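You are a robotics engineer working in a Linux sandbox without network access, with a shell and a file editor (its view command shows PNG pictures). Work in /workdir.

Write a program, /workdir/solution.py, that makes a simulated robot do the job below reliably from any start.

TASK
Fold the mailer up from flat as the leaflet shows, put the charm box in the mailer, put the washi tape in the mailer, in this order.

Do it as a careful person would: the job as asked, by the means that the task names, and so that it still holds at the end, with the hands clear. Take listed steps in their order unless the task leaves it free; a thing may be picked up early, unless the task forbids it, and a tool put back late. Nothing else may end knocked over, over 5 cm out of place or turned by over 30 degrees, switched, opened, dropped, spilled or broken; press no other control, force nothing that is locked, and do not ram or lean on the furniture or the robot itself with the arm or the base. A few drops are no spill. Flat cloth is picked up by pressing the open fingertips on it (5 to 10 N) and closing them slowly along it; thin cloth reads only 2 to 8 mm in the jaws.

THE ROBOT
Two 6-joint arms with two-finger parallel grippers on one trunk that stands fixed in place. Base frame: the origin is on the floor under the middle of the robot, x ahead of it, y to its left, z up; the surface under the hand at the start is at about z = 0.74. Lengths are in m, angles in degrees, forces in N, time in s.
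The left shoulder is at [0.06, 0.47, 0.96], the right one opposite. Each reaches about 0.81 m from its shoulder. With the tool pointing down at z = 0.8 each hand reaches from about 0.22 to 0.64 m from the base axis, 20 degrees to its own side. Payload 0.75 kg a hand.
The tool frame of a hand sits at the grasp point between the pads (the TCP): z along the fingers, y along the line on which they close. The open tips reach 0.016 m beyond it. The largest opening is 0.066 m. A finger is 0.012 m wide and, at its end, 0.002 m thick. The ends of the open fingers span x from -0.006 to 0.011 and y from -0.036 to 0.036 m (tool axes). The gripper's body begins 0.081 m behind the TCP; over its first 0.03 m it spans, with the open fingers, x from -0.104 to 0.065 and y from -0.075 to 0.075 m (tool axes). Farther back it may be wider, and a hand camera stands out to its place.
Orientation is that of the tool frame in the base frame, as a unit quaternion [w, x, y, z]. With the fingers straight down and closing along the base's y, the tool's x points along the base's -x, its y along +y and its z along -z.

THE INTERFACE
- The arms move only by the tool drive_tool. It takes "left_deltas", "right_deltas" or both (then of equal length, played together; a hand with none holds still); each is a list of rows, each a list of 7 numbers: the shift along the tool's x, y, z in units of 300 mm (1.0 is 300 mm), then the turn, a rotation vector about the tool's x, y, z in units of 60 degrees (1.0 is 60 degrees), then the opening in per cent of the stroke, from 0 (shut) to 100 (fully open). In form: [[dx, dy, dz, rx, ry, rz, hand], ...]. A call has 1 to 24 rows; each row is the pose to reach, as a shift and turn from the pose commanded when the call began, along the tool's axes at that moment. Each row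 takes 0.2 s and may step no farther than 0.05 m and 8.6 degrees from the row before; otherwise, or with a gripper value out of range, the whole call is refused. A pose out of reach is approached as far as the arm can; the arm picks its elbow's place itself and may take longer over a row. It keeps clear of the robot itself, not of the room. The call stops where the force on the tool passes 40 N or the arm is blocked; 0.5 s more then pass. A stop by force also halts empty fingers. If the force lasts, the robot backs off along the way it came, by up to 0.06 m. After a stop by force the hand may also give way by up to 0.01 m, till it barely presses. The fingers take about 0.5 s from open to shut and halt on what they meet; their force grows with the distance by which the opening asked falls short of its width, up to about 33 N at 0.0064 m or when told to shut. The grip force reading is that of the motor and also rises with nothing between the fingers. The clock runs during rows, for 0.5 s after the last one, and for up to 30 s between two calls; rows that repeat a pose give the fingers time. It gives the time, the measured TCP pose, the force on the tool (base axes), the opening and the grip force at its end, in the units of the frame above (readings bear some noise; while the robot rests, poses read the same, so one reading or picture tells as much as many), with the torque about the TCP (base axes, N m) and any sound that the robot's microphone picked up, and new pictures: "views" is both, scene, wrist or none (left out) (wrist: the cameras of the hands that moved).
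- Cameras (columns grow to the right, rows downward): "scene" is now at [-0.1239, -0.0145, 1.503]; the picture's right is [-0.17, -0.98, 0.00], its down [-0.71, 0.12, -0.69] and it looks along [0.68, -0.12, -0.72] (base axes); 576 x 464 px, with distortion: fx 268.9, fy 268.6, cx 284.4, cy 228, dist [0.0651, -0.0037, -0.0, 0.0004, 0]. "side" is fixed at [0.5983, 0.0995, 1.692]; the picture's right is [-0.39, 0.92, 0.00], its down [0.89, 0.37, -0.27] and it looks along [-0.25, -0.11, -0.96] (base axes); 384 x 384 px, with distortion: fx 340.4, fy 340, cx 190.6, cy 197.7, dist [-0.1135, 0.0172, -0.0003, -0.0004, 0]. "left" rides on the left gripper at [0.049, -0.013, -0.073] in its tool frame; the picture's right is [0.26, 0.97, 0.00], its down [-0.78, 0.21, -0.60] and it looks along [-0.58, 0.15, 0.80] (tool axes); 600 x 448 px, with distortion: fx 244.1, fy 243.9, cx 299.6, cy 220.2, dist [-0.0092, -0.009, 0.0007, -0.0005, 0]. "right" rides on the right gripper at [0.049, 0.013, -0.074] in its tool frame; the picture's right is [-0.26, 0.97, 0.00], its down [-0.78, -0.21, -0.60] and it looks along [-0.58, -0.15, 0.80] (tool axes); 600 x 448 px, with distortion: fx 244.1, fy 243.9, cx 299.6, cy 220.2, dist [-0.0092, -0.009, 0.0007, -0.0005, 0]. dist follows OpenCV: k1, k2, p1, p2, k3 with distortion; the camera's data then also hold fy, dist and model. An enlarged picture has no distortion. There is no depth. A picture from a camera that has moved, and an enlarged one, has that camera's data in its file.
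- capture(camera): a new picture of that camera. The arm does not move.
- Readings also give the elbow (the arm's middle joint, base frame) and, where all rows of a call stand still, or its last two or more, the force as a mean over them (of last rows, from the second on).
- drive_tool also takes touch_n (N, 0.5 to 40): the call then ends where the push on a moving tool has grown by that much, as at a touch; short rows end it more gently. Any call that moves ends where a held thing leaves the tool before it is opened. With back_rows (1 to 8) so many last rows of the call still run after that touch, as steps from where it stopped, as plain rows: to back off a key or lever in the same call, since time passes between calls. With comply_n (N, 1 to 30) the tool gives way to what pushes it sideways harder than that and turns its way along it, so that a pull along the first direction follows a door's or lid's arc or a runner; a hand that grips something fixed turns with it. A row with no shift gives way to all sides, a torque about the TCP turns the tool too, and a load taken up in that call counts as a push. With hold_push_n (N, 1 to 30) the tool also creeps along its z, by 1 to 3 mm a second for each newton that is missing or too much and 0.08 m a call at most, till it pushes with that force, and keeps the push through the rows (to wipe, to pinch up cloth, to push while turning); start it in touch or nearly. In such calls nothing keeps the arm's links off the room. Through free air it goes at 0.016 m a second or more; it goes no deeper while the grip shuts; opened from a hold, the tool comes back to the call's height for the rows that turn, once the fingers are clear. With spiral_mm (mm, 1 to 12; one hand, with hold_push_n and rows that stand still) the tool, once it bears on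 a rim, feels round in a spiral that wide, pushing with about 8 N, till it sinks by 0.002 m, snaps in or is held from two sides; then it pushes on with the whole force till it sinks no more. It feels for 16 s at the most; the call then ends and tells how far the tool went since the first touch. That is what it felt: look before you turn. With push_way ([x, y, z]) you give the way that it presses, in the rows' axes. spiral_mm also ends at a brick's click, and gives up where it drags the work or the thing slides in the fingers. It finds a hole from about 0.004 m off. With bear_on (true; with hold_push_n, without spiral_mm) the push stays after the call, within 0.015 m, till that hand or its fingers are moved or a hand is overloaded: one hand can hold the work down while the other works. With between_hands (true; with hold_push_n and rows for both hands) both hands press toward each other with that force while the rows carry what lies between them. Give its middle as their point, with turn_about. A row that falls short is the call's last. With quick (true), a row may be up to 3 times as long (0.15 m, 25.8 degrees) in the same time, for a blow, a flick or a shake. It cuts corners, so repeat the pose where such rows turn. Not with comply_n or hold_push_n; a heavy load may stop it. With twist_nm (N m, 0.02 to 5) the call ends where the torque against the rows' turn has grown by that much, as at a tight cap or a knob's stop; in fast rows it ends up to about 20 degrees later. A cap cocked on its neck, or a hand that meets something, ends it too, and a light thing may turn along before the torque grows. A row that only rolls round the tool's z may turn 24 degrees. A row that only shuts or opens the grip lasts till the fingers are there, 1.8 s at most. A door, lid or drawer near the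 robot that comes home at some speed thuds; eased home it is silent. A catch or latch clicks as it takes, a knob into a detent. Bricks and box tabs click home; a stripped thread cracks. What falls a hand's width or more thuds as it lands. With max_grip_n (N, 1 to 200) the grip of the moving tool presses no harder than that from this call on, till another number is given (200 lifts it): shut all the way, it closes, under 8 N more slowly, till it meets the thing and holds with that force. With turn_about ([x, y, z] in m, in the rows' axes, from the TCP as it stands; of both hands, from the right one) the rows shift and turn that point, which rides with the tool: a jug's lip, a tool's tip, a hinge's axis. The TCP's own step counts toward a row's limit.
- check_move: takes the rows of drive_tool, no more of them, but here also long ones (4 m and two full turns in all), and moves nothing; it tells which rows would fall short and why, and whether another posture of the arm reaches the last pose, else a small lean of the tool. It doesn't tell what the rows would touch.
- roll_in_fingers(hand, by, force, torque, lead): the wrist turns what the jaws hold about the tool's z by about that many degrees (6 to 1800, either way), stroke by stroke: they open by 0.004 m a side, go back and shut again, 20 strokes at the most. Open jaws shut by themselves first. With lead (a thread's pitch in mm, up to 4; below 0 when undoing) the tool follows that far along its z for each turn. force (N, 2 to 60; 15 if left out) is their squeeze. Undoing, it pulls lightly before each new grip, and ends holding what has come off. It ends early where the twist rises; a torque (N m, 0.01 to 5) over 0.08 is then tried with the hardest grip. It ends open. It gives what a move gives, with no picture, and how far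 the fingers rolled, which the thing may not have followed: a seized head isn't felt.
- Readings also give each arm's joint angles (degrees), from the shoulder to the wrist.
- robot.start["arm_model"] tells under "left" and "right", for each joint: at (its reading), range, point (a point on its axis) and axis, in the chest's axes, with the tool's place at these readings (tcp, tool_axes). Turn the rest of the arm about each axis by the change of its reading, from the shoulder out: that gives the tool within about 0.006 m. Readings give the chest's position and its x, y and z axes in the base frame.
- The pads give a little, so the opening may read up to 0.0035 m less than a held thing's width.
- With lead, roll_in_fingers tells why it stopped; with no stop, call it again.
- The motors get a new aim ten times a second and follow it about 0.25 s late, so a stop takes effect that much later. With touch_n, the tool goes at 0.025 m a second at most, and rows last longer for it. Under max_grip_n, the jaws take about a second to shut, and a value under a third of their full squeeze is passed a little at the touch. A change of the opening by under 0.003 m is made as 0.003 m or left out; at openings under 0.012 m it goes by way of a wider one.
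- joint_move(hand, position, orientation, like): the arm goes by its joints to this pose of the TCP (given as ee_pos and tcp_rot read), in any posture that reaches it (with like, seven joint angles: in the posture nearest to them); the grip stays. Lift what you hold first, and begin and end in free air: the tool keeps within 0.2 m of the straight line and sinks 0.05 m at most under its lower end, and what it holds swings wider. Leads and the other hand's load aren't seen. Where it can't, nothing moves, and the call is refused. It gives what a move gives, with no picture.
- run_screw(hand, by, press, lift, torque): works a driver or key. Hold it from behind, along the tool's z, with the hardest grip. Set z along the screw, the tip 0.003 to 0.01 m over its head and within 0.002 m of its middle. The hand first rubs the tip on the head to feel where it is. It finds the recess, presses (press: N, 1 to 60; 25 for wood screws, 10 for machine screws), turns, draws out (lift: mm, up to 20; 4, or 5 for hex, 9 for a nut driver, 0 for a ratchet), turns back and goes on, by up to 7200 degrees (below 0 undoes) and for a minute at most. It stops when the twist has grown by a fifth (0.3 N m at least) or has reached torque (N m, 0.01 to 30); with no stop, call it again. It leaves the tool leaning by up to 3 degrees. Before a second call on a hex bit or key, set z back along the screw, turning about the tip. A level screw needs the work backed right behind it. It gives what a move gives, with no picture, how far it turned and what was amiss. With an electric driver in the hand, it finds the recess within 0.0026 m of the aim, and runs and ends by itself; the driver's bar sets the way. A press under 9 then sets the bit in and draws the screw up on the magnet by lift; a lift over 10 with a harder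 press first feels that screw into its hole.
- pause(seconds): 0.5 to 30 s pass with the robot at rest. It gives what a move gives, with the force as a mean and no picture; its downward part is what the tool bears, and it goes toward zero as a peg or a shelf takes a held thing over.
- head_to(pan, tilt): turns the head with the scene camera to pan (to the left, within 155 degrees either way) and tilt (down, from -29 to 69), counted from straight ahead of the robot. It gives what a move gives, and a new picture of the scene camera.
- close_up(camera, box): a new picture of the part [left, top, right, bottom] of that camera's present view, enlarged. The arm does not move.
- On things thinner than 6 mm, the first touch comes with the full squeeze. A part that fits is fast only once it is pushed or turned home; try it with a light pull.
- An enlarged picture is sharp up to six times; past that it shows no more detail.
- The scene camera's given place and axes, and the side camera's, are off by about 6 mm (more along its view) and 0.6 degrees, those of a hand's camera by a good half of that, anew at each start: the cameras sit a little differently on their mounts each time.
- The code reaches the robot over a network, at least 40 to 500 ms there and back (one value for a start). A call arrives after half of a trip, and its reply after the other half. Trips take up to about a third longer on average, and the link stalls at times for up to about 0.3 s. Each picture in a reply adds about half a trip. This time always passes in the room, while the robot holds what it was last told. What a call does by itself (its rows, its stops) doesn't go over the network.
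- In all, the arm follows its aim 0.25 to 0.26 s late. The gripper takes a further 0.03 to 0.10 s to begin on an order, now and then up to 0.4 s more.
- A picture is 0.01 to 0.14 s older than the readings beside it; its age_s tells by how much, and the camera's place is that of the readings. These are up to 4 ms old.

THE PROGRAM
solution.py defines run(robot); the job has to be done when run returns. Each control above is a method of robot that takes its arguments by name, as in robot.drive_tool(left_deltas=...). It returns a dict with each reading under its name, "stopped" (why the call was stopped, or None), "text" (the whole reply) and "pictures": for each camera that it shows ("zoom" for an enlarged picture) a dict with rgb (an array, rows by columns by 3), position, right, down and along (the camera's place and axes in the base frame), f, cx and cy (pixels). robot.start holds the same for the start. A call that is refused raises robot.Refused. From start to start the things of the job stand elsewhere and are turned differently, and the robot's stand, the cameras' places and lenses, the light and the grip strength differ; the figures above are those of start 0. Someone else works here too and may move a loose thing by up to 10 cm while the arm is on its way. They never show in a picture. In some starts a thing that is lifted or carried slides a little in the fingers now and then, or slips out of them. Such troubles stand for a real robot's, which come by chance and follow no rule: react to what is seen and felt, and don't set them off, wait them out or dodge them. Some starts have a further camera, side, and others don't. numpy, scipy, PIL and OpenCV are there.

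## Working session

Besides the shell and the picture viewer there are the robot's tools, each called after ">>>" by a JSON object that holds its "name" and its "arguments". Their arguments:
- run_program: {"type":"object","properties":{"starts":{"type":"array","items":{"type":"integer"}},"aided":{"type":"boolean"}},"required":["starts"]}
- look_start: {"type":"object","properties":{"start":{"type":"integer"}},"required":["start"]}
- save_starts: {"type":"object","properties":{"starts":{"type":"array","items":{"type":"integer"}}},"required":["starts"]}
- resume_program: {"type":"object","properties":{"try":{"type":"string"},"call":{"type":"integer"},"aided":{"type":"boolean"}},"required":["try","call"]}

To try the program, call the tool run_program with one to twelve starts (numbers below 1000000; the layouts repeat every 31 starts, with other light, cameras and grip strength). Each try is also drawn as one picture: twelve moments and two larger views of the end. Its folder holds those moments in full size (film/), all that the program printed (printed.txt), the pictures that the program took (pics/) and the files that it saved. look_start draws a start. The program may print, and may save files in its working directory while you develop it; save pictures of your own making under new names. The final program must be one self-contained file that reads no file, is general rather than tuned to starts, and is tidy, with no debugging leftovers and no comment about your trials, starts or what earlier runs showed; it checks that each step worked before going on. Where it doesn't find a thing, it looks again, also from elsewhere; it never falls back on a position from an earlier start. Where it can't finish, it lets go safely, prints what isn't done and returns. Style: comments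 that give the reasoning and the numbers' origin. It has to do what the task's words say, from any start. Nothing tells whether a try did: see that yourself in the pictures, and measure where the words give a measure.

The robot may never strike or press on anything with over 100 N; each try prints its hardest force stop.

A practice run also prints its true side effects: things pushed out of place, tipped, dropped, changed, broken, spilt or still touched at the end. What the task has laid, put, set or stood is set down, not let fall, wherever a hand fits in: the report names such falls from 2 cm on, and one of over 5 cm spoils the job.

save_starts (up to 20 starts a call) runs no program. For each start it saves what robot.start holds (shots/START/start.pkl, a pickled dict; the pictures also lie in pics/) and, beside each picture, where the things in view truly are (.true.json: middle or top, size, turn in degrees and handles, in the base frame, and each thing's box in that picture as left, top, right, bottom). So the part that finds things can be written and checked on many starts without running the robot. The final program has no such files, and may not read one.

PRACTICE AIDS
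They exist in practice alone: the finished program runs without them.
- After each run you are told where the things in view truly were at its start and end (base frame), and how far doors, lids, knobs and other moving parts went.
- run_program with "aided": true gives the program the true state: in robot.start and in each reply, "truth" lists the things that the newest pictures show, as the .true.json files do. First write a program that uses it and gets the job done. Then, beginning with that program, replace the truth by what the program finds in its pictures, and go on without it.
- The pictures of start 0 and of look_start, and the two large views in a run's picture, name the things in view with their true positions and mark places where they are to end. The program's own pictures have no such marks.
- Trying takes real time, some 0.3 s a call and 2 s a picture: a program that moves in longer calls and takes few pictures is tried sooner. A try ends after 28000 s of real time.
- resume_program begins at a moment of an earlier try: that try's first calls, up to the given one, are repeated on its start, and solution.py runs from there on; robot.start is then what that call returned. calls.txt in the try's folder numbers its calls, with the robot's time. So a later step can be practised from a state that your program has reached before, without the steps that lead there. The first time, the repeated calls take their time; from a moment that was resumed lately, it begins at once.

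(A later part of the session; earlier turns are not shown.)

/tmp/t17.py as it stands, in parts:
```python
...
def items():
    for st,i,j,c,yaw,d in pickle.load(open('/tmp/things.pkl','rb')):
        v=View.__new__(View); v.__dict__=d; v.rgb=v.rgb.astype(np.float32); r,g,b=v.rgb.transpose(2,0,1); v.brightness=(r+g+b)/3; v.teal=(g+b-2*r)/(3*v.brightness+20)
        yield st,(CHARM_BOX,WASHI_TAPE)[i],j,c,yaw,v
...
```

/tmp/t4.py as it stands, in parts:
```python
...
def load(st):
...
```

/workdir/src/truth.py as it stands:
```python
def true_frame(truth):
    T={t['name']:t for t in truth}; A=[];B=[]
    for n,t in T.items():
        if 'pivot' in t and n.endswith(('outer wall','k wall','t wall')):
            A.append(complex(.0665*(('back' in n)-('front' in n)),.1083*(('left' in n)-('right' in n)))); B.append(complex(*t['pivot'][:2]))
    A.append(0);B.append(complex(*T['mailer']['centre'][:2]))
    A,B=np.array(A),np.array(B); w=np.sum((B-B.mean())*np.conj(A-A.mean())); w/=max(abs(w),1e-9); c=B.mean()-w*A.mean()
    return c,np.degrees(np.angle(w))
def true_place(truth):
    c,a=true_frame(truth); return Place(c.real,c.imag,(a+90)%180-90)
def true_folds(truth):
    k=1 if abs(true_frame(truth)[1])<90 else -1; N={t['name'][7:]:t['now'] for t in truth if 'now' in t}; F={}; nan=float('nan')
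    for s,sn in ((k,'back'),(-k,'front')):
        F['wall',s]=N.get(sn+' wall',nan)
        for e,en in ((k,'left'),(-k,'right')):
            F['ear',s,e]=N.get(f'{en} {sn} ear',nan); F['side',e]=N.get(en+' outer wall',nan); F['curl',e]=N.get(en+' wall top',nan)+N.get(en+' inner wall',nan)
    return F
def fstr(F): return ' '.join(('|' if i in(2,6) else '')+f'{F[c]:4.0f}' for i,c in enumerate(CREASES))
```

```bash
cd /workdir; cat src/f_fold.py
```

```text
# ---------------------------------------------------------------- folding

HOLD = 14           # presses the floor down firmly enough against any of the folds
HALF_OPEN = 0.034   # keeps the idle finger off the card while the other one works


def rest_after(peak):
    """A crease gives elastically for some 14 degrees and keeps about 0.62 of the rest."""
    return 0.62 * (peak - 14)


def side_wall_point(outer, curl, along):
    """y and z of a point in the middle of the inner panel's card, so far from its crease."""
    rim = min(0.85 * curl, 97) if outer >= 90 else curl / 2     # the first crease gives first
    return [SIDE_CREASE, CARD / 2] + OUTER * polar(outer) + RIM * polar(outer + rim) + along * polar(outer + curl)


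class Folder:
    """The single folds, in the mailer's frame. One hand works while the other holds the mailer down.

    Each takes the number of attempts made at it before, and returns the outcomes to look for.
    """

    def __init__(self, rig, eyes):
        self.rig, self.eyes = rig, eyes
        self.hand = self.spot = self.holder_axes = None

    def held(self, z=CARD, press=HOLD, pull=(0, 0)):
        """An aim for the holder; pull meets the worker's push, so that the mailer stays put."""
        return Aim((*self.spot, z), self.holder_axes, push=(*pull, -press))

    def work(self, path, holder=None, **options):
        paths = {self.hand: path, -self.hand: holder} if holder else {self.hand: path}
        self.rig.move(self.eyes.mailer.place, paths, **options)
        return self.rig.arms[self.hand]

    def begin(self, hand, first, spot, lean):
        """Hover, make sure of the mailer, put the holder on its spot and the worker at its first aim."""
        self.hand, self.spot, self.holder_axes = hand, (spot[0], -hand * spot[1]), jaws_along(-hand, lean, 5)
        x, y, z = first.tip
        self.work([replace(first, tip=(x, y, max(HOVER, z) + 0.01), swing=True)],
                  [replace(self.held(HOVER + 0.01, 0), swing=True)], step=0.04)
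        self.eyes.confirm()
        self.work([replace(first, tip=(x, y, z + up)) for up in (0.04, 0.008, 0)],
                  [self.held(0.04, 0), self.held(0.011, 0), self.held(press=0), self.held()], step=0.02)

    def end(self):
        self.rig.move(self.eyes.mailer.place, {-self.hand: [self.held(press=0), self.held(HOVER + 0.02, 0)]}, step=0.03)

    def drag(self, goal, attempt):
        """Slide the mailer to that place with both shut hands, on side walls that still lie or else on the floor."""
        def both(z, press=0, swing=False):
            spots = {hand: (0.15, 20) if self.eyes.mailer.folds["side", hand] < 30 else (0.07, 10) for hand in (LEFT, RIGHT)}
            return {hand: [Aim((0, y * hand, z), jaws_across(hand, lean, 10), push=(0, 0, -press), swing=swing)]
                    for hand, (y, lean) in spots.items()}

        start = self.eyes.mailer.place
        self.rig.move(start, both(HOVER, swing=True), step=0.04)
        self.eyes.confirm()
        self.rig.move(start, both(0.02), step=0.03)
        self.rig.move(start, both(CARD + 0.001), step=0.008)
        self.rig.move(start, both(CARD + 0.001, 5 + attempt))
        # The soft arms trail by about 8 mm under the table's friction.
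        beyond = start.towards(goal, 1 + 0.008 / max(start.distance(goal), 0.016))
        self.rig.move(beyond, both(CARD + 0.001, 5 + attempt), step=0.01)
        self.rig.move(goal, {hand: path + both(HOVER)[hand] for hand, path in both(0.012).items()}, step=0.03)
        self.eyes.mailer = Mailer(goal, self.eyes.mailer.folds)
        return []

    def lift_by_edge(self, hand, edge, angles, spot, lean, grip):
        """Lift a panel that lies flat: the outer finger's pad pushes on its cut edge and takes it along.

        edge(angle) is where the edge is as the panel rises. The gripper's motor feels the push
        at about 0.6 of its size, and the push is raised till that reads grip.
        """
        def aim(angle, out=0.0, up=0.0, push=0.0, down=0.0):
            x, y, z = edge(angle)
            return Aim((x, hand * (y + out), z - CARD / 2 + up), jaws_along(hand, 25), HALF_OPEN, hand,
                       (0, -hand * push, -down))

        def against(push):
            return self.held(pull=(0, hand * push / 2))

        self.begin(hand, aim(0, 0.008), spot, lean)
        # The tip bears on the table, or it would ride up over the thin edge.
        push = 4.5
        arm = self.work([aim(0, 0.008, down=3), aim(0, down=3), aim(0, push=push, down=3)],
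                        [self.held(), self.held(), against(push)], step=0.005)
        while arm.grip_force < grip - 0.5 and push < 9:
            push += min(2, 0.9 * (grip - arm.grip_force))
            self.work([aim(0, push=push, down=3)], [against(push)])
        pushes = [push * min(1, 1.25 - angle / angles[-1]) for angle in angles]
        self.work([aim(angle, push=push) for angle, push in zip(angles, pushes)], [*map(against, pushes)],
                  step=0.012, wait=1)
        top = angles[-1]
        self.work([aim(0.75 * top, 0.009), aim(0.6 * top, 0.02), aim(0.6 * top, 0.025, 0.04), aim(0, 0.01, HOVER + 0.02)],
                  [self.held()])
        self.end()

    def lift_ear(self, side, attempt):
        """A long wall is too stiff to rise by its edge, so its left ear is raised as a handle."""
        self.lift_by_edge(LEFT, lambda angle: about_cross_crease((0.093, EAR_CREASE + EAR_LENGTH, CARD / 2),
                                                                 EAR_CREASE, angle) * [side, 1, 1],
                          (0, 2, 4, 6, 9, 12, 15, 18, 21, 24, 28, 32, 36, 40, 44), (0.093 * side, 0.05), 35,
                          5.5 + 0.5 * attempt)
        return [{("ear", side, LEFT): rest_after(44)}]

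    def crank_wall(self, side, attempt):
        """Pinch the raised ear at 45 degrees, where it is stiff, and lever the long wall up by it."""
        axes = jaws_along(LEFT, 45, -10 if side == BACK else 20)    # the pitch keeps the wrist in its range
        top = 58

        def under(y, z):
            return Aim((0.1 * side, y, z), axes, HALF_OPEN, LEFT)

        def gripping(angle, gap=CARD, along=0.028, lift=0.0):
            return Aim(on_ear((0.1, EAR_CREASE + along, CARD / 2), angle, 45) * [side, 1, 1],
                       turn(-side * angle * DEG * Y) @ axes, gap, 0,
                       (-side * lift * polar(angle)[1], 0, lift * polar(angle)[0]), squeeze=gap == CARD)

        self.begin(LEFT, under(0.182, 0.007), (-0.015 * side, 0.05), 35)
        self.work([under(0.155, 0.006), under(0.143, 0.007)], step=0.02)
        angle = 0
        if self.work([gripping(0)], step=0.008, wait=2).opening > 0.0008:       # the card reads 1.9 mm
            angle = rest_after(top) + 3
            self.work([gripping(a, lift=min(a / 3.5, 4)) for a in (7, 14, 25, 35, 45, top)] + [gripping(angle)], step=0.01)
        self.work([gripping(angle, 0.04), gripping(angle, 0.04), gripping(angle, 0.04, 0.14)], step=0.02)
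        self.end()
        return [{("wall", side): rest_after(top), ("ear", side, LEFT): 22}]

    def flatten_ear(self, side, attempt):
        """Press the ear back, or it would be folded under when its wall is pushed over."""
        wall = self.eyes.mailer.folds["wall", side]

        def on(ear, up=0.0, press=0.0):
            tip = on_ear((0.088, EAR_CREASE + 0.05, CARD), wall, ear) * [side, 1, 1] + Z * up
            return Aim(tip, jaws_along(LEFT, 10, 5), push=(0, 0, -press))

        self.begin(LEFT, on(self.eyes.mailer.folds["ear", side, LEFT], 0.006), (-0.015 * side, 0.05), 35)
        self.work([on(10), on(-3 - 2 * attempt, press=1.5), on(10), on(10, 0.09)], step=0.015)
        self.end()
        return [{("wall", side): wall - 7, ("ear", side, LEFT): 8}]

    def fold_wall(self, side, attempt):
        """Push the long wall over as far as it goes, about 160 degrees: it springs back upright."""
        rest = self.eyes.mailer.folds["wall", side]

        def at(x, z, pitch=0.0, push=0.0, angle=0.0):
            """The outer finger, measured from the crease, pushing square to a wall at that angle."""
            return Aim((side * (WALL_CREASE + x), 0.04, CARD / 2 + z), jaws_across(LEFT, 25, -side * pitch), 0.045, side,
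                       (-side * push * polar(angle)[1], 0, push * polar(angle)[0]))

        def on_edge(angle, below, push):    # the pad, pitched under the wall, slides on its edge
            x, z = WALL_HEIGHT * polar(angle)
            return at(x - below * np.tan(8 * DEG) + 0.001, max(z - below, 0.008), 12, push, angle)

        def on_face(angle, push, radius=0.05):
            return at(*(radius * polar(angle) + CARD / 2 * polar(angle - 90)), 0, push, angle + 10 * (angle > 90))

        over = [(88, 3.5), (102, 4), (112, 5.5), (122, 6), (135, 6, 0.052), (145, 9, 0.054), (152, 12, 0.054),
                (157, 15 + 2 * attempt, 0.054)]
        if rest < 65:
            path = [at(WALL_HEIGHT + 0.012, 0.008, 12), on_edge(rest, 0.019, 0)]
            path += [on_edge(*step) for step in ((40, 0.019, 1.5), (55, 0.018, 3), (70, 0.015, 3.3)) if step[0] > rest]
        else:
            path = [on_face(rest - 18, 0)]
        path += [on_face(*step) for step in over]
        self.begin(LEFT, path[0], (-0.015 * side, 0.05), 35)
        self.work(path, [self.held(pull=(-aim.push[0] / 2, 0)) for aim in path], step=0.012, wait=2)
        self.work([on_face(150, 4, 0.054), on_face(130, 2.5), on_face(105, 1), on_face(85, 0), on_face(70, 0),
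                   on_face(78, 0, 0.115)], [self.held()], step=0.02)
        self.end()
        # The ears are bent outwards on the way, as they meet the side walls.
        return [{("wall", side): 90, ("ear", side, LEFT): -38, ("ear", side, RIGHT): -38}]

    def tuck_ear(self, side, end, attempt):
        """Swing the ear in and pinch it flat against its wall: it springs back square to it."""
        rest = self.eyes.mailer.folds["ear", side, end]
        outer, inner = side * end, -side * end      # the fingers outside and inside the long wall

        def at(x, y, gap, finger, z=0.014, push=(0, 0)):
            return Aim((side * x, end * y, z), jaws_across(end, 30), gap, finger, (side * push[0], end * push[1], 0))

        def on(ear, gap, finger, radius, push=1.5):
            # The finger is 11 mm wide, so its near corner touches the ear.
            cos, sin = polar(ear)
            return at(WALL_CREASE - radius * sin + CARD / 2 * cos,
                      EAR_CREASE + radius * cos + CARD / 2 * sin + 0.0048 * np.clip(ear / 15, -1, 1),
                      gap, finger, push=(-push * cos, -push * sin))

        behind = at(0.028, 0.155, STROKE, inner)
        if rest < 55:
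            self.begin(end, at(0.122, 0.128, STROKE, outer), (0, 0.06), 10)
            self.work([on(-50, STROKE, outer, 0.038, 0), on(-30, STROKE, outer, 0.038), on(0, 0.055, outer, 0.038)]
                      + [on(ear, 0.045, outer, 0.038) for ear in (25, 50, 75, 95, 115)], step=0.015)
            self.work([on(90, 0.045, outer, 0.038, 0), on(55, 0.045, outer, 0.038, 0), at(0.04, 0.155, STROKE, outer, 0.085),
                       at(0.028, 0.155, STROKE, inner, 0.085), behind])
        else:
            self.begin(end, behind, (0, 0.06), 10)
        self.work([on(70, STROKE, inner, 0.042, 0)] + [on(ear, gap, inner, 0.042) for ear, gap in
                                                       ((95, STROKE), (120, 0.055), (140, 0.04), (155, 0.028))], step=0.015)
        self.work([replace(at(WALL_CREASE - CARD, 0.07, 0.008, 0), squeeze=True)], step=0.015, wait=2)
        self.work([at(WALL_CREASE - CARD, 0.07, 0.03, 0), on(140, 0.04, inner, 0.042, 0), on(115, STROKE, inner, 0.042, 0),
                   on(85, STROKE, inner, 0.042, 0), at(0.025, 0.125, STROKE, inner, HOVER)], step=0.02)
        self.end()
        return [{("ear", side, end): 93}]

    def lift_side_wall(self, end, attempt):
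        """Raise the side wall far enough for a finger to get under it. All its creases give alike."""
        self.lift_by_edge(end, lambda angle: (0, *side_wall_point(angle, 1.8 * angle, INNER)),
                          (0, 0.7, 1.4, 2, 3, 4, 5.5, 7, 9, 11, 13, 16, 19, 22, 25, 28), (0, 0.045), 14,
                          4.5 + 0.5 * attempt)
        return [{("side", end): 20, ("curl", end): 2}]

    def roll_side_wall(self, end, attempt):
        """Stand the side wall up, roll it over the ears, and pinch it shut so that the tabs meet their slots."""
        def on(outer, curl, along, lean, gap, push=0.0):
            """The inner finger on the outside of the inner panel."""
            normal = polar(outer + curl - 90)
            y, z = side_wall_point(outer, curl, along) + CARD / 2 * normal
            return Aim((0, end * y, z), jaws_along(end, lean), gap, -end, (0, -end * push * normal[0], -push * normal[1]))

        def under(y):
            return Aim((0, end * y, 0.012), jaws_along(end, 35))

        def astride(gap, z=0.017):
            return Aim((0, end * 0.104, z), jaws_along(end, 0), gap)

        self.begin(end, under(0.252), (0, 0.045), 14)
        self.work([under(0.215)] + [on(outer, 20, 0.035, 35, 0, 1.2) for outer in (20, 35, 50, 65, 80)]
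                  + [on(90, 25, 0.035, 35, 0, 1.2)], step=0.02)
        # The jaws open as the wall curls, so that the outer finger passes outside it.
        roll = [on(90, 50, 0.04, 30, 0.04, 3), on(90, 75, 0.045, 25, 0.05, 3), on(90, 100, 0.049, 18, 0.06, 1),
                on(90, 120, 0.05, 10, 0.054), on(90, 140, 0.05, 8, 0.046)]
        self.work(roll, step=0.012)
        # From here on the hand stands upright, where the holder is in its way.
        self.rig.move(self.eyes.mailer.place, {-end: [self.held(press=0), self.held(0.09, 0),
                                                      Aim((0, -end * 0.2, 0.13), jaws_along(-end, 20), swing=True)]}, step=0.03)
        self.work([on(90, 148, 0.05, 4, 0.04), on(90, 155, 0.05, 0, 0.032)], step=0.012)
        # Shut, the two walls and the ears between them read about 8.5 mm.
        if self.work([replace(astride(0.01), squeeze=True)], step=0.01, wait=3).opening < 0.0115:
            self.work([astride(0.016), astride(0.03), astride(0.04), astride(0.04, HOVER + 0.02)], step=0.03)
        else:       # pulled straight up, the jaws would take the mailer along
            self.work([on(90, 155, 0.05, 0, 0.032)] + roll[::-1] + [on(70, 50, 0.06, 30, 0.05), on(45, 60, 0.11, 30, 0.05)])
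        return [{("side", end): 90, ("curl", end): 180}, {("side", end): 47, ("curl", end): 100}]

    def seat_tabs(self, end, attempt):
        """Press on the rim till the tabs click home."""
        def on(x, z, press=0.0):
            return Aim((x, end * (SIDE_CREASE - RIM / 2), z), jaws_across(end, 5), push=(0, 0, -press))

        self.hand = end
        self.work([replace(on(0, HOVER), swing=True)], step=0.04)
        self.eyes.confirm()
        for x in (0.035, -0.035) if attempt else (0,):      # over each tab, if the middle did not do
            self.work([on(x, 0.078)])
            self.work([on(x, OUTER + CARD), on(x, OUTER + CARD, 10 + 3 * attempt)], step=0.004, wait=2)
            self.work([on(x, 0.078)])
        self.work([on(0, HOVER + 0.02)])
        return [{("side", end): 90, ("curl", end): 180}, {("side", end): 47, ("curl", end): 100}]
```

```bash
cd /workdir; cat src/g_pack.py src/h_job.py
```

```text
# ---------------------------------------------------------------- carrying

GRIP = 12               # ample for things of some grams, and gentle on card
GRIP_HEIGHT = 0.006     # of the fingertips over what the thing stands on
OVER_WALLS = 0.088      # a lift that clears the walls by 2 cm, should the thing slide in the fingers


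def gripping_axes(yaw, tilt):
    """The jaws close along the y of that yaw. A tilt about this line keeps the pads flat on the thing."""
    return turn(yaw * DEG * Z) @ turn(tilt * DEG * Y) @ DOWN


def beyond_walls(mailer, points):
    """How far points lie outside the walls of the folded mailer; below zero inside."""
    return (np.abs(mailer.place.from_base(points)[..., :2]) - [WALL_CREASE, SIDE_CREASE - RIM / 2]).max(-1)


class Carrier:
    """Picks a thing up and sets it down."""

    def __init__(self, rig, eyes):
        self.rig, self.eyes = rig, eyes

    def elbow_room(self, room, place, yaw):
        """A cost for how near the open fingers, and less so the gripper's body, come to other things."""
        frame = Place(place.x, place.y, yaw)
        fingers = frame.to_base([(0, y, 0) for y in (-0.06, -0.045, -0.035, 0.035, 0.045, 0.06)])
        clearance = room.around(fingers)
        if self.eyes.mailer.folds["wall", BACK] > 45:
            clearance = np.minimum(clearance, np.abs(beyond_walls(self.eyes.mailer, fingers)))
        body = room.around(frame.to_base([(0.104, 0, 0), (-0.09, 0, 0), (0, 0.08, 0), (0, -0.08, 0)]))
        return 3000 * max(0, 0.025 - clearance.min()) + 3 * np.sum(body < 0.01)

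    def choose_grip(self, arm, thing, goal, room, keep_yaw):
        """The yaw of the jaws at the thing and at the goal, and their tilt."""
        def strain(place, yaw, tilt):
            leeway = min(arm.leeway(place.to_base(Z * z), gripping_axes(yaw, tilt)) for z in (GRIP_HEIGHT, HOVER))
            return 4 * max(0, 6 - leeway) + 0.03 * abs((yaw + 45 * arm.hand + 180) % 360 - 180)

        spacing = 180 if thing.on_edge else 30 if thing.kind.is_round else 90
        options = []
        for yaw in thing.place.yaw + np.arange(0, 360, spacing):
            cramped = self.elbow_room(room, thing.place, yaw)
            for goal_yaw in (yaw,) if keep_yaw else (goal.yaw, goal.yaw + 180):
                cost = cramped + keep_yaw * self.elbow_room(room, goal, yaw)
                options += [(cost + strain(thing.place, yaw, tilt) + strain(goal, goal_yaw, tilt) + 0.5 * abs(tilt),
                             yaw, goal_yaw, tilt) for tilt in range(-30, 31, 5)]
        return min(options)[1:]

    def carry(self, thing, goal, room, lift, level=0.0):
        """Take the thing, lifted by so much, to the goal, and set it down on that level.

        Into the mailer the jaws close along the goal's y; on the table the thing is not turned.
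        """
        hand = LEFT if thing.place.y + goal.y > 0 else RIGHT
        arm = self.rig.arms[hand]
        yaw, goal_yaw, tilt = self.choose_grip(arm, thing, goal, room, keep_yaw=not level)

        def go(place, yaw, heights, gap, squeeze=False, swing=False, **options):
            self.rig.move(BASE, {hand: [Aim((place.x, place.y, z), gripping_axes(yaw, tilt), gap, squeeze=squeeze, swing=swing)
                                        for z in heights]}, **options)

        # The hand's own camera has the last word, as the thing may have been moved meanwhile.
        above = Aim((thing.place.x, thing.place.y, HOVER - 0.015), gripping_axes(yaw, tilt), STROKE, swing=True)
        self.rig.move(BASE, {hand: [replace(above, tip=(*above.tip[:2], HOVER + 0.03))]}, step=0.04)
        seen = find_thing(self.eyes.from_hands(BASE, {hand: [above]})[0], thing.kind, thing.place)
        if not seen or seen.on_edge != thing.on_edge or seen.place.distance(thing.place, 0) > 0.025:
            raise Moved(f"the {thing.kind.name} is not under the hand")
        if thing.on_edge or not thing.kind.is_round:
            yaw += (seen.place.yaw - yaw + 45) % 90 - 45
        width, at = thing.grip_width, seen.place
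        low = GRIP_HEIGHT + CARD * (level and beyond_walls(self.eyes.mailer, at.to_base(Z)) < 0)
        go(at, yaw, (thing.height + 0.02, low), min(STROKE, width + 0.03), step=0.015)
        go(at, yaw, (low,), width, squeeze=True, wait=5, max_grip_n=GRIP)
        if abs(arm.opening - width) > 0.007:
            raise Moved(f"the fingers have missed the {thing.kind.name}")
        try:
            go(at, yaw, (low + 0.01, low + lift), width, squeeze=True, carrying=True, step=0.02)
            if level:
                self.eyes.confirm()
            go(goal, goal_yaw, (low + lift,), width, squeeze=True, swing=bool(level), carrying=True)
            go(goal, goal_yaw, (level + GRIP_HEIGHT + 0.01, level + GRIP_HEIGHT - 0.001), width, squeeze=True,
               carrying=True, step=0.012, wait=2)
            if abs(arm.opening - width) > 0.007:
                raise Moved(f"the {thing.kind.name} has slipped out")
        except (Blocked, Moved):
            if arm.opening > width - 0.007:     # still held: back to where it stood, rather than let it fall
                here = Place(*arm.fingertip()[:2])
                go(here, goal_yaw if here.distance(goal, 0) < here.distance(at, 0) else yaw, (low + lift,), width, squeeze=True)
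                go(at, yaw, (low + lift,), width, squeeze=True, swing=True)
                go(at, yaw, (low,), width, squeeze=True, step=0.012, wait=2)
            raise
        go(goal, goal_yaw, (level + GRIP_HEIGHT,), width + 0.011, wait=3, max_grip_n=200)
        go(goal, goal_yaw, (thing.height + 0.01, HOVER + 0.02), width + 0.011, step=0.02)


# ---------------------------------------------------------------- the job

# The arms reach round the back wall only with the mailer near them, and round everything else
# only with it a little farther off. Found by tracing the joints through the folds.
STATIONS = {BACK: Place(0.40, 0.01, 5), FRONT: Place(0.457, 0, -6)}
# x and y ranges, in the mailer's frame, of the blank and of where a hand comes as low as the things.
BLANK_AREA = [((-0.13, 0.13), (-0.168, 0.168)), ((-0.068, 0.068), (-0.243, 0.243))]
HAND_AREA = {BACK: [((0.06, 0.16), (0.1, 0.31))], FRONT: [((-0.18, -0.07), (0.1, 0.31)), ((-0.02, 0.02), (-0.3, 0.3))]}
# Where the things go in the mailer; the jaws close along these y, which keeps the fingers off
# the walls and off the first thing.
SPOTS = {CHARM_BOX: Place(0, 0.028, 0), WASHI_TAPE: Place(0, -0.045, 90)}
ATTEMPTS = 5


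def points_in(areas, place):
    return place.to_base([(x, y, 0) for xs, ys in areas for x in np.linspace(*xs, 14) for y in np.linspace(*ys, 40)])


class Job:
    def __init__(self, robot):
        self.rig = Rig(robot)
        self.eyes = Eyes(self.rig)
        self.folder = Folder(self.rig, self.eyes)
        self.carrier = Carrier(self.rig, self.eyes)
        self.stations = STATIONS
        self.attempts = Counter()
        self.clicks = Counter()

    def count(self, *what):
        """The number of earlier attempts at this; gives up after too many."""
        self.attempts[what] += 1
        if self.attempts[what] > ATTEMPTS:
            raise GiveUp(f"{what[0]} failed {ATTEMPTS} times")
        return self.attempts[what] - 1

    def withdraw(self):
        """Let go, and lift both hands straight up."""
        paths = {}
        for hand, arm in self.rig.arms.items():
            arm.settle()
            x, y, z = BASE.from_base(arm.fingertip())
            gap = min(STROKE, arm.opening + 0.012) if arm.opening > 0.001 else 0.0
            arm.gap = max(arm.opening, 0)
            paths[hand] = [Aim((x, y, height), arm.forward(arm.q)[1], gap) for height in (z, z, max(z, HOVER + 0.03))]
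        with suppress(Blocked):
            self.rig.move(BASE, paths, step=0.02, max_grip_n=200)

    def work_area(self, stations):
        """Points of the table that the blank sweeps or a hand comes near."""
        stops = [self.eyes.mailer.place, stations[BACK], stations[FRONT]]
        return np.vstack([points_in(BLANK_AREA, a.towards(b, part)) for a, b in zip(stops, stops[1:])
                          for part in np.linspace(0, 1, 5)]
                         + [points_in(HAND_AREA[side], stations[side]) for side in stations])

    def make_room(self):
        """Keep the work clear of what must stay, and set the things to pack aside where they are in its way."""
        things = {kind: self.eyes.find(kind) for kind in SPOTS}
        room = Room(self.eyes.overview(), things.values())

        def shifted(by):
            return {side: place.changed("y", by) for side, place in STATIONS.items()}

        def clearance(by):      # beside the mailer; in front it may overhang the table's edge
            points = np.vstack([points_in(BLANK_AREA + HAND_AREA[side], place) for side, place in shifted(by).items()])
            return min(room.around(points[points[:, 0] > 0.38]).min(), 0.012)

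        self.stations = shifted(max((0, 0.01, -0.01, 0.02, -0.02), key=clearance))
        area = cKDTree(self.work_area(self.stations)[:, :2])
        for kind, thing in things.items():
            reach = kind.width * (0.5 if kind.is_round else 0.71) + 0.012
            while area.query([thing.place.x, thing.place.y])[0] < reach:
                self.count("setting aside the " + kind.name)
                room = Room(self.eyes.overview(), [thing])
                spots, here = np.c_[room.x.ravel(), room.y.ravel()], np.array([thing.place.x, thing.place.y])
                spots = spots[(area.query(spots)[0] > reach + 0.012) & (room.around(spots) > 0.07) & (spots[:, 0] < 0.58)]
                if not len(spots):
                    raise GiveUp(f"there is no room to set the {kind.name} aside")
                spot = spots[np.argmin(np.linalg.norm(spots - here, axis=1))]
                lift = 0.012 if room.around(np.linspace(here, spot, 20)).min() > 0.04 else 0.05
                try:
                    self.carrier.carry(thing, Place(*spot), room, lift)
                except (Blocked, Moved) as trouble:
                    print(trouble)
                    self.withdraw()
                thing = self.eyes.find(kind)

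    def next_for_wall(self, side):
        folds, folder = self.eyes.mailer.folds, self.folder
        wall, ear = folds["wall", side], folds["ear", side, LEFT]
        # Under 86 degrees a long wall gets in the way of the side walls.
        if wall > 87 or wall > 83 and self.attempts["fold_wall", side] > 1:
            return None
        if wall < 12:
            return folder.lift_ear if ear < 12 else folder.crank_wall, side
        return folder.flatten_ear if ear > 13 and wall < 65 else folder.fold_wall, side

    def next_for_ears(self, end):
        for side in (BACK, FRONT):
            if self.eyes.mailer.folds["ear", side, end] < 80:
                return self.folder.tuck_ear, side, end
        return None

    def next_for_side_wall(self, end):
        folds, folder = self.eyes.mailer.folds, self.folder
        if folds["side", end] < 12:
            return self.next_for_ears(end) or (folder.lift_side_wall, end)
        if folds["side", end] < 78 or folds["curl", end] < 150:
            self.clicks[end] = 0
            return folder.roll_side_wall, end
        return (folder.seat_tabs, end) if self.clicks[end] < 2 else None

    def fold_until_done(self, choose, which, station):
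        """Make the fold that the pictures call for, and look again, till there is none."""
        while step := choose(which):
            fold, *arguments = step
            mailer = self.eyes.mailer
            off = mailer.place.distance(station)
            if off > 0.018 + 0.006 * self.attempts["drag", choose, which] and min(
                    mailer.folds["side", end] for end in (LEFT, RIGHT)) < 30:
                fold, arguments, attempt = self.folder.drag, [station], self.count("drag", choose, which)
            else:
                attempt = self.count(fold.__name__, *arguments)
            self.rig.heard = ""
            try:
                outcomes = fold(*arguments, attempt)
            except (Blocked, Moved) as trouble:
                print(f"{fold.__name__}: {trouble}")
                self.withdraw()
                outcomes = [mailer.folds] if isinstance(trouble, Blocked) else []
            self.clicks[which] += self.rig.heard.count("click")
            self.eyes.look(outcomes)

    def fold(self):
        self.eyes.calibrate()
        self.make_room()
        self.eyes.look()
        for side in (BACK, FRONT):
            self.fold_until_done(self.next_for_wall, side, self.stations[side])
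        for choose in (self.next_for_ears, self.next_for_side_wall):
            for end in (LEFT, RIGHT):
                self.fold_until_done(choose, end, self.stations[FRONT])

    def pack(self, kind):
        set_down = False
        while True:
            thing, mailer = self.eyes.find(kind), self.eyes.mailer
            if set_down and beyond_walls(mailer, thing.place.to_base(Z)) < -0.015:
                return
            self.count("packing the " + kind.name)
            goal = Place(*mailer.place.to_base((SPOTS[kind].x, SPOTS[kind].y, 0))[:2], mailer.place.yaw + SPOTS[kind].yaw)
            try:
                self.carrier.carry(thing, goal, Room(self.eyes.overview(), [thing]), OVER_WALLS, CARD)
                set_down = True
            except (Blocked, Moved) as trouble:
                print(trouble)
                self.withdraw()
                self.eyes.look()


def run(robot):
    job = Job(robot)
    steps = [("fold the mailer", job.fold)] + [(f"put the {kind.name} in", partial(job.pack, kind)) for kind in SPOTS]
    for number, (_, step) in enumerate(steps):
        try:
            step()
        except (GiveUp, Blocked, robot.Refused) as trouble:
            print(f"Stopped: {trouble}. Not done: {', '.join(name for name, _ in steps[number:])}.")
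            with suppress(Blocked, robot.Refused):
                job.withdraw()
                job.eyes.raise_hands()
            return
    print("The mailer is folded, and the charm box and the washi tape are in it.")
```

```bash
cd /workdir; ls dev runs | head -120; cat src/off.py; ls runs/049_start0; python3 - <<'E'
import pickle
L=pickle.load(open('/workdir/runs/049_start0/log.pkl','rb'))
n,k,r=L[3]
print(n,[ (a,type(b).__name__) for a,b in r.items()])
print(r['text'][:1500])
for t in L[0][2]['truth']: print(t)
E
```

```text
dev:
cal1.pkl
cal1.py
cal2.py
cal3.py
cal4.py
d1.py
dims.py
dry.py
e1.py
e10.py
e11.py
e12.py
e13.py
e14.py
e15.py
e16.py
e17.py
e18.py
e19.py
e2.py
e20.py
e21.py
e22.py
e23.py
e24.py
e25.py
e26.py
e27.py
e28.py
e29.py
e3.py
e30.py
e31.py
e32.py
e33.py
e34.py
e4.py
e5.py
e6.py
e7.py
e8.py
e9.py
kin.py
kj.py
kj2.py
last.sh
lay.py
lib0.py
mk.sh
mont.py
pnp.py
reach.py
rect.py
res.sh
rig0.py
rig1.py
rig2.py
s1.py
s2.py
s3.py
s4.py
s5.py
s6.py

runs:
002_start2
003_start2
004_start2
004_start3
004_start7
005_start2
006_start2
007_start2
008_start2
009_start2
010_start2
011_start2
012_start2
013_start2
014_start2
015_start2
016_start2
017_start2
018_start2
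019_start2
020_start2
021_start2
022_start2
023_start2
024_start2
025_start2
026_start2
027_start2
028_start2
029_start2
030_start2
031_start2
032_start2
033_start2
034_start2
035_start2
036_start2
037_start2
038_start2
039_start2
040_start2
041_start2
042_start2
043_start2
044_start2
045_start2
046_start2
047_start2
048_start2
049_start0
049_start1
049_start14
049_start18
049_start2
import pickle,glob,sys,time,os
exec(''.join(open('/workdir/src/'+f).read() for f in ('a_core.py','b_see.py','c_model.py','d_things.py') if os.path.exists('/workdir/src/'+f)))
exec(open('/workdir/src/truth.py').read())
np.set_printoptions(precision=4,suppress=True,linewidth=200)
calls.txt
film
film.png
log.pkl
pics
printed.txt
solution.py
close_up [('stopped', 'NoneType'), ('text', 'str'), ('1.71 times; it has an f, cx and cy of its own', 'str'), ('truth', 'list'), ('pictures', 'dict')]
1.71 times; it has an f, cx and cy of its own
{'name': 'mailer', 'centre': [0.406, 0.003, 0.741], 'size': [0.216, 0.133, 0.003], 'yaw': -105.0, 'tilt': 0, 'foot_top_z': [0.74, 0.743]}
{'name': 'charm box', 'centre': [0.522, 0.284, 0.753], 'size': [0.05, 0.05, 0.026], 'yaw': 86.0, 'tilt': 0, 'foot_top_z': [0.74, 0.766]}
{'name': 'mailer inside', 'top': [0.41, 0.002, 0.743], 'size': [0.172, 0.106], 'yaw': -105.0}
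{'name': 'washi tape', 'centre': [0.509, -0.24, 0.75], 'size': [0.044, 0.044, 0.02], 'yaw': 11.0, 'tilt': 0, 'foot_top_z': [0.74, 0.76]}
{'name': 'mailer right wall top', 'centre': [0.36, -0.165, 0.741], 'moves': 'turns', 'axis': [-0.96, 0.26, 0.0], 'pivot': [0.361, -0.162, 0.741], 'now': 0.0, 'shut_open': [90.0, 0.0]}
{'name': 'mailer right outer wall', 'centre': [0.369, -0.132, 0.741], 'moves': 'turns', 'axis': [-0.96, 0.26, 0.0], 'pivot': [0.378, -0.101, 0.741], 'now': 0.0, 'shut_open': [90.0, 0.0]}
{'name': 'mailer right inner wall', 'centre': [0.351, -0.198, 0.741], 'handles': [[0.345, -0.221, 0.741]], 'moves': 'turns', 'axis': [-0.96, 0.26, 0.0], 'pivot': [0.359, -0.169, 0.741], 'now': 0.0, 'shut_open': [90.0, 0.0]}
{'name': 'mailer right back ear', 'centre': [0.464, -0.152, 0.741], 'handles': [[0.454, -0.175, 0.741]], 'moves': 'turns', 'axis': [-0.96, 0.26, 0.0], 'pivot': [0.474, -0.124, 0.741], 'now': 0.0, 'shut_open': [90.0, 0.0]}
{'name': 'mailer right front ear', 'centre': [0.277, -0.101, 0.741], 'handles': [[0.275, -0.126, 0.741]], 'moves': 'turns', 'axis': [-0.96, 0.26, 0.0], 'pivot': [0.283, -0.072, 0.741], 'now': 0.0, 'shut_open': [90.0, 0.0]}
{'name': 'mailer left front ear', 'centre': [0.348, 0.159, 0.741], 'handles': [[0.359, 0.181, 0.741]], 'moves': 'turns', 'axis': [0.96, -0.26, 0.0], 'pivot': [0.339, 0.131, 0.741], 'now': 0.0, 'shut_open': [90.0, 0.0]}
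{'name': 'mailer front wall', 'centre': [0.312, 0.029, 0.741], 'moves': 'turns', 'axis': [0.26, 0.96, 0.0], 'pivot': [0.342, 0.021, 0.741], 'now': 0.0, 'shut_open': [90.0, 0.0]}
{'name': 'mailer left outer wall', 'centre': [0.443, 0.138, 0.741], 'moves': 'turns', 'axis': [0.96, -0.26, 0.0], 'pivot': [0.435, 0.108, 0.741], 'now': 0.0, 'shut_open': [90.0, 0.0]}
{'name': 'mailer back wall', 'centre': [0.501, -0.023, 0.741], 'moves': 'turns', 'axis': [-0.26, -0.96, 0.0], 'pivot': [0.47, -0.014, 0.741], 'now': 0.0, 'shut_open': [90.0, 0.0]}
{'name': 'mailer left wall top', 'centre': [0.452, 0.172, 0.741], 'moves': 'turns', 'axis': [0.96, -0.26, 0.0], 'pivot': [0.451, 0.169, 0.741], 'now': 0.0, 'shut_open': [90.0, 0.0]}
{'name': 'sequin pot', 'centre': [0.58, -0.28, 0.759], 'size': [0.04, 0.04, 0.038], 'yaw': -90.0, 'tilt': 0, 'foot_top_z': [0.74, 0.778]}
{'name': 'mailer left inner wall', 'centre': [0.461, 0.205, 0.741], 'handles': [[0.467, 0.227, 0.741]], 'moves': 'turns', 'axis': [0.96, -0.26, 0.0], 'pivot': [0.453, 0.175, 0.741], 'now': 0.0, 'shut_open': [90.0, 0.0]}
```

```bash
cd /workdir; python3 - <<'E'
import pickle
L=pickle.load(open('/workdir/runs/049_start0/log.pkl','rb'))
for i in (1,2,7):
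  n,k,r=L[i]
  print(n,[ (a,type(b).__name__) for a,b in r.items()])
  print(r['text'][:1500])
E
cat runs/049_start0/calls.txt | head -8; du -sh runs; df -h /workdir | tail -1; grep -rn "heard\|click" runs/04[0-8]*/printed.txt | tail -8; cat dev/mont.py
```

```text
head_to [('stopped', 'NoneType'), ('text', 'str'), ('t', 'float'), ('left_ee_pos', 'list'), ('left_tcp_rot', 'list'), ('left_force', 'list'), ('left_torque', 'list'), ('left_finger_gap', 'float'), ('left_gripper_force', 'float'), ('left_joint angles', 'list'), ('left_elbow', 'list'), ('right_ee_pos', 'list'), ('right_tcp_rot', 'list'), ('right_force', 'list'), ('right_torque', 'list'), ('right_finger_gap', 'float'), ('right_gripper_force', 'float'), ('right_joint angles', 'list'), ('right_elbow', 'list'), ('chest position', 'list'), ('chest axes', 'list'), ('head pan, tilt', 'list'), ('truth', 'list'), ('pictures', 'dict')]
t: 1.2
left_ee_pos: [0.3341, 0.1161, 1.0152]
left_tcp_rot: [-0.007, 0.003, 1.0, 0.009]
left_force: [-0.2, -0.4, 1.6]
left_torque: [0.06, 0.03, -0.01]
left_finger_gap: 0.066
left_gripper_force: 0.1
left_joint angles: [52.2, 18.6, 0.0, 73.4, 0.0, 89.2, 51.9]
left_elbow: [0.153, 0.35, 1.225]
right_ee_pos: [0.3833, -0.1646, 0.979]
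right_tcp_rot: [-0.008, -0.003, 1.0, -0.008]
right_force: [0.5, 0.1, 1.0]
right_torque: [0.01, 0.06, -0.01]
right_finger_gap: 0.066
right_gripper_force: 0.0
right_joint angles: [43.4, 18.8, 0.0, 80.1, 0.0, 82.5, 43.1]
right_elbow: [0.1711, -0.3652, 1.2251]
chest position: [-0.0001, 0.0002, 0.9602]
chest axes: [[1.0, 0.0, 0.0], [0.0, 1.0, 0.0], [0.0, 0.0, 1.0]]
head pan, tilt: [0.1, 55.0]
drive_tool [('stopped', 'NoneType'), ('text', 'str'), ('t', 'float'), ('left_ee_pos', 'list'), ('left_tcp_rot', 'list'), ('left_force', 'list'), ('left_torque', 'list'), ('left_finger_gap', 'float'), ('left_gripper_force', 'float'), ('left_joint angles', 'list'), ('left_elbow', 'list'), ('right_ee_pos', 'list'), ('right_tcp_rot', 'list'), ('right_force', 'list'), ('right_torque', 'list'), ('right_finger_gap', 'float'), ('right_gripper_force', 'float'), ('right_joint angles', 'list'), ('right_elbow', 'list'), ("left joints allow a turn about the tool's z of", 'list'), ("right joints allow a turn about the tool's z of", 'list'), ('chest position', 'list'), ('chest axes', 'list'), ('head pan, tilt', 'list'), ('truth', 'list'), ('pictures', 'dict')]
t: 2.8
left_ee_pos: [0.403, 0.2534, 1.0168]
left_tcp_rot: [0.009, -0.003, 0.995, -0.097]
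left_force: [4.9, -3.5, 0.9]
left_torque: [0.04, 0.01, 0.06]
left_finger_gap: 0.066
left_gripper_force: 0.0
left_joint angles: [27.7, 5.1, 0.0, 92.7, 9.7, 76.2, 26.1]
left_elbow: [0.1359, 0.43, 1.2539]
right_ee_pos: [0.4026, -0.2516, 1.0156]
right_tcp_rot: [0.012, -0.001, 0.995, 0.097]
right_force: [5.4, 3.4, 1.5]
right_torque: [-0.07, 0.04, -0.06]
right_finger_gap: 0.066
right_gripper_force: 0.0
right_joint angles: [28.0, 5.0, 0.0, 93.0, 9.5, 75.7, 26.0]
right_elbow: [0.1361, -0.4299, 1.254]
left joints allow a turn about the tool's z of: [200.0, -150.0]
right joints allow a turn about the tool's z of: [150.0, -200.0]
chest position: [-0.0001, 0.0002, 0.9602]
chest axes: [[1.0, 0.0, 0.0], [0.0, 1.0, 0.0], [0.0, 0.0, 1.0]]
head pan, tilt: [0.1, 55.0]
drive_tool [('stopped', 'NoneType'), ('text', 'str'), ('t', 'float'), ('left_ee_pos', 'list'), ('left_tcp_rot', 'list'), ('left_force', 'list'), ('left_torque', 'list'), ('left_finger_gap', 'float'), ('left_gripper_force', 'float'), ('left_joint angles', 'list'), ('left_elbow', 'list'), ('right_ee_pos', 'list'), ('right_tcp_rot', 'list'), ('right_force', 'list'), ('right_torque', 'list'), ('right_finger_gap', 'float'), ('right_gripper_force', 'float'), ('right_joint angles', 'list'), ('right_elbow', 'list'), ("left joints allow a turn about the tool's z of", 'list'), ("right joints allow a turn about the tool's z of", 'list'), ('chest position', 'list'), ('chest axes', 'list'), ('head pan, tilt', 'list'), ('truth', 'list'), ('pictures', 'dict')]
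t: 5.7
left_ee_pos: [0.3743, 0.219, 0.919]
left_tcp_rot: [0.005, -0.003, 0.975, -0.224]
left_force: [0.9, -0.6, 1.7]
left_torque: [0.1, 0.08, 0.05]
left_finger_gap: 0.066
left_gripper_force: 0.0
left_joint angles: [27.7, 6.7, 0.0, 113.8, 29.9, 50.2, 10.5]
left_elbow: [0.143, 0.4262, 1.2509]
right_ee_pos: [0.3613, -0.1157, 0.864]
right_tcp_rot: [0.095, 0.007, 0.991, 0.093]
right_force: [1.2, -0.7, 1.8]
right_torque: [-0.04, 0.07, 0.07]
right_finger_gap: 0.066
right_gripper_force: 0.0
right_joint angles: [50.3, 20.5, 0.0, 102.5, -2.4, 41.8, 52.6]
right_elbow: [0.163, -0.3461, 1.2199]
left joints allow a turn about the tool's z of: [180.0, -160.0]
right joints allow a turn about the tool's z of: [120.0, -220.0]
chest position: [-0.0001, 0.0002, 0.9602]
chest axes: [[1.0, 0.0, 0.0], [0.0, 1.0, 0.0], [0.0, 0.0, 1.0]]
head pan, tilt: [0.1, 55.0]
1 1.2 s head_to
2 2.8 s drive_tool
3 2.9 s close_up
4 3.1 s close_up
5 3.4 s close_up
6 3.6 s close_up
7 5.7 s drive_tool
8 9.3 s drive_tool
2.3G	runs
/dev/vda        252G  3.9G   78G   5% /
import sys
from PIL import Image, ImageDraw
# usage: mont.py out cols scale files...
out,cols,sc=sys.argv[1],int(sys.argv[2]),float(sys.argv[3]); fs=sys.argv[4:]
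ims=[Image.open(f).convert('RGB') for f in fs]
w=int(max(i.width for i in ims)*sc); h=int(max(i.height for i in ims)*sc)
W=Image.new('RGB',(w*cols,h*((len(ims)+cols-1)//cols)))
for k,(i,f) in enumerate(zip(ims,fs)):
    i=i.resize((int(i.width*sc),int(i.height*sc)),Image.LANCZOS)
    ImageDraw.Draw(i).text((3,3),f.split('/')[-1],fill=(255,255,0))
    W.paste(i,((k%cols)*w,(k//cols)*h))
W.save(out)
```

```bash
cd /workdir; grep -rn "click" runs/0*/*.txt | head -8; grep -n "heard\|sound" dev/*.py | head; python3 - <<'E'
import pickle
L=pickle.load(open('/workdir/runs/049_start0/log.pkl','rb'))
for n,k,r in L[:9]:
  print(n,k.get('views'),len(r.get('truth',[])) if 'truth' in r else None)
E
```

```text
runs/039_start2/log.txt:4:    heard: click, click
dev/lib0.py:59:            print(f"#{s.n} {tag} {h} t={r.get('t')} p={p} err(mm)={np.round((p-rows[h][-1][0])*1000,1)} rot={np.round(np.degrees(rv(R@rows[h][-1][1].T)),1)} F={r.get(h+'_force')} gap={r.get(h+'_finger_gap')} stop={r['stopped']}", r.get('sound',''))
dev/rig0.py:53:            print(f"#{s.n} {tag} {h} t={r.get('t')} p={p} err(mm)={np.round((p-rows[h][-1][0])*1000,1)} rot={np.round(np.degrees(rv(R@rows[h][-1][1].T)),1)} F={r.get(h+'_force')} gap={r.get(h+'_finger_gap')} stop={r['stopped']}", r.get('sound',''))
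dev/rig1.py:43:            if 'sound' in l or 'click' in l or 'thud' in l: say('   ',l)
dev/rig2.py:47:            if 'sound' in l or 'click' in l or 'thud' in l: say('   ',l)
start None 16
head_to None 16
drive_tool none 16
close_up None 16
close_up None 16
close_up None 16
close_up None 16
drive_tool wrist 16
drive_tool wrist 16
```

```bash
cd /workdir; ls runs/049_start0/pics | head -24 | tr '\n' ' '; cat runs/049_start0/pics/*003*.json | head -30; cat dev/res.sh dev/last.sh; tail -5 runs/049_start0/printed.txt
```

```text
000_left.json 000_left.png 000_right.json 000_right.png 000_scene.json 000_scene.png 000_side.json 000_side.png 001_scene.json 001_scene.png 003_zoom.json 003_zoom.png 004_zoom.json 004_zoom.png 005_zoom.json 005_zoom.png 006_zoom.json 006_zoom.png 007_left.json 007_left.png 007_right.json 007_right.png 008_left.json 008_left.png {"position": [-0.1315, 0.0001, 1.4908], "right": [0.001, -1.0, 0.0], "down": [-0.8194, -0.0008, -0.5732], "along": [0.5732, 0.0006, -0.8194], "f": 458.9, "cx": 288.8, "cy": 232.0, "age_s": 0.123}#!/bin/bash
# usage: res.sh RUN CALL files...
R=$1; C=$2; shift; shift
cd /workdir/dev; cat "$@" > /workdir/solution.py
python3 - >> /workdir/solution.py <<P
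import pickle,base64,glob
S=pickle.load(open(glob.glob('/workdir/runs/$R*')[0]+'/states.pkl','rb'))
print('RESUME=%r'%base64.b64encode(S[$C]))
P
python3 -m py_compile /workdir/solution.py
#!/bin/bash
ls -d /workdir/runs/* | tail -1
Place(x=np.float64(0.4049511023125204), y=np.float64(0.002290765223895556), yaw=np.float64(-15.135815398230882))
Place(x=np.float64(0.4049086596888687), y=np.float64(0.0020777326720193483), yaw=np.float64(-15.124184609760611))
```

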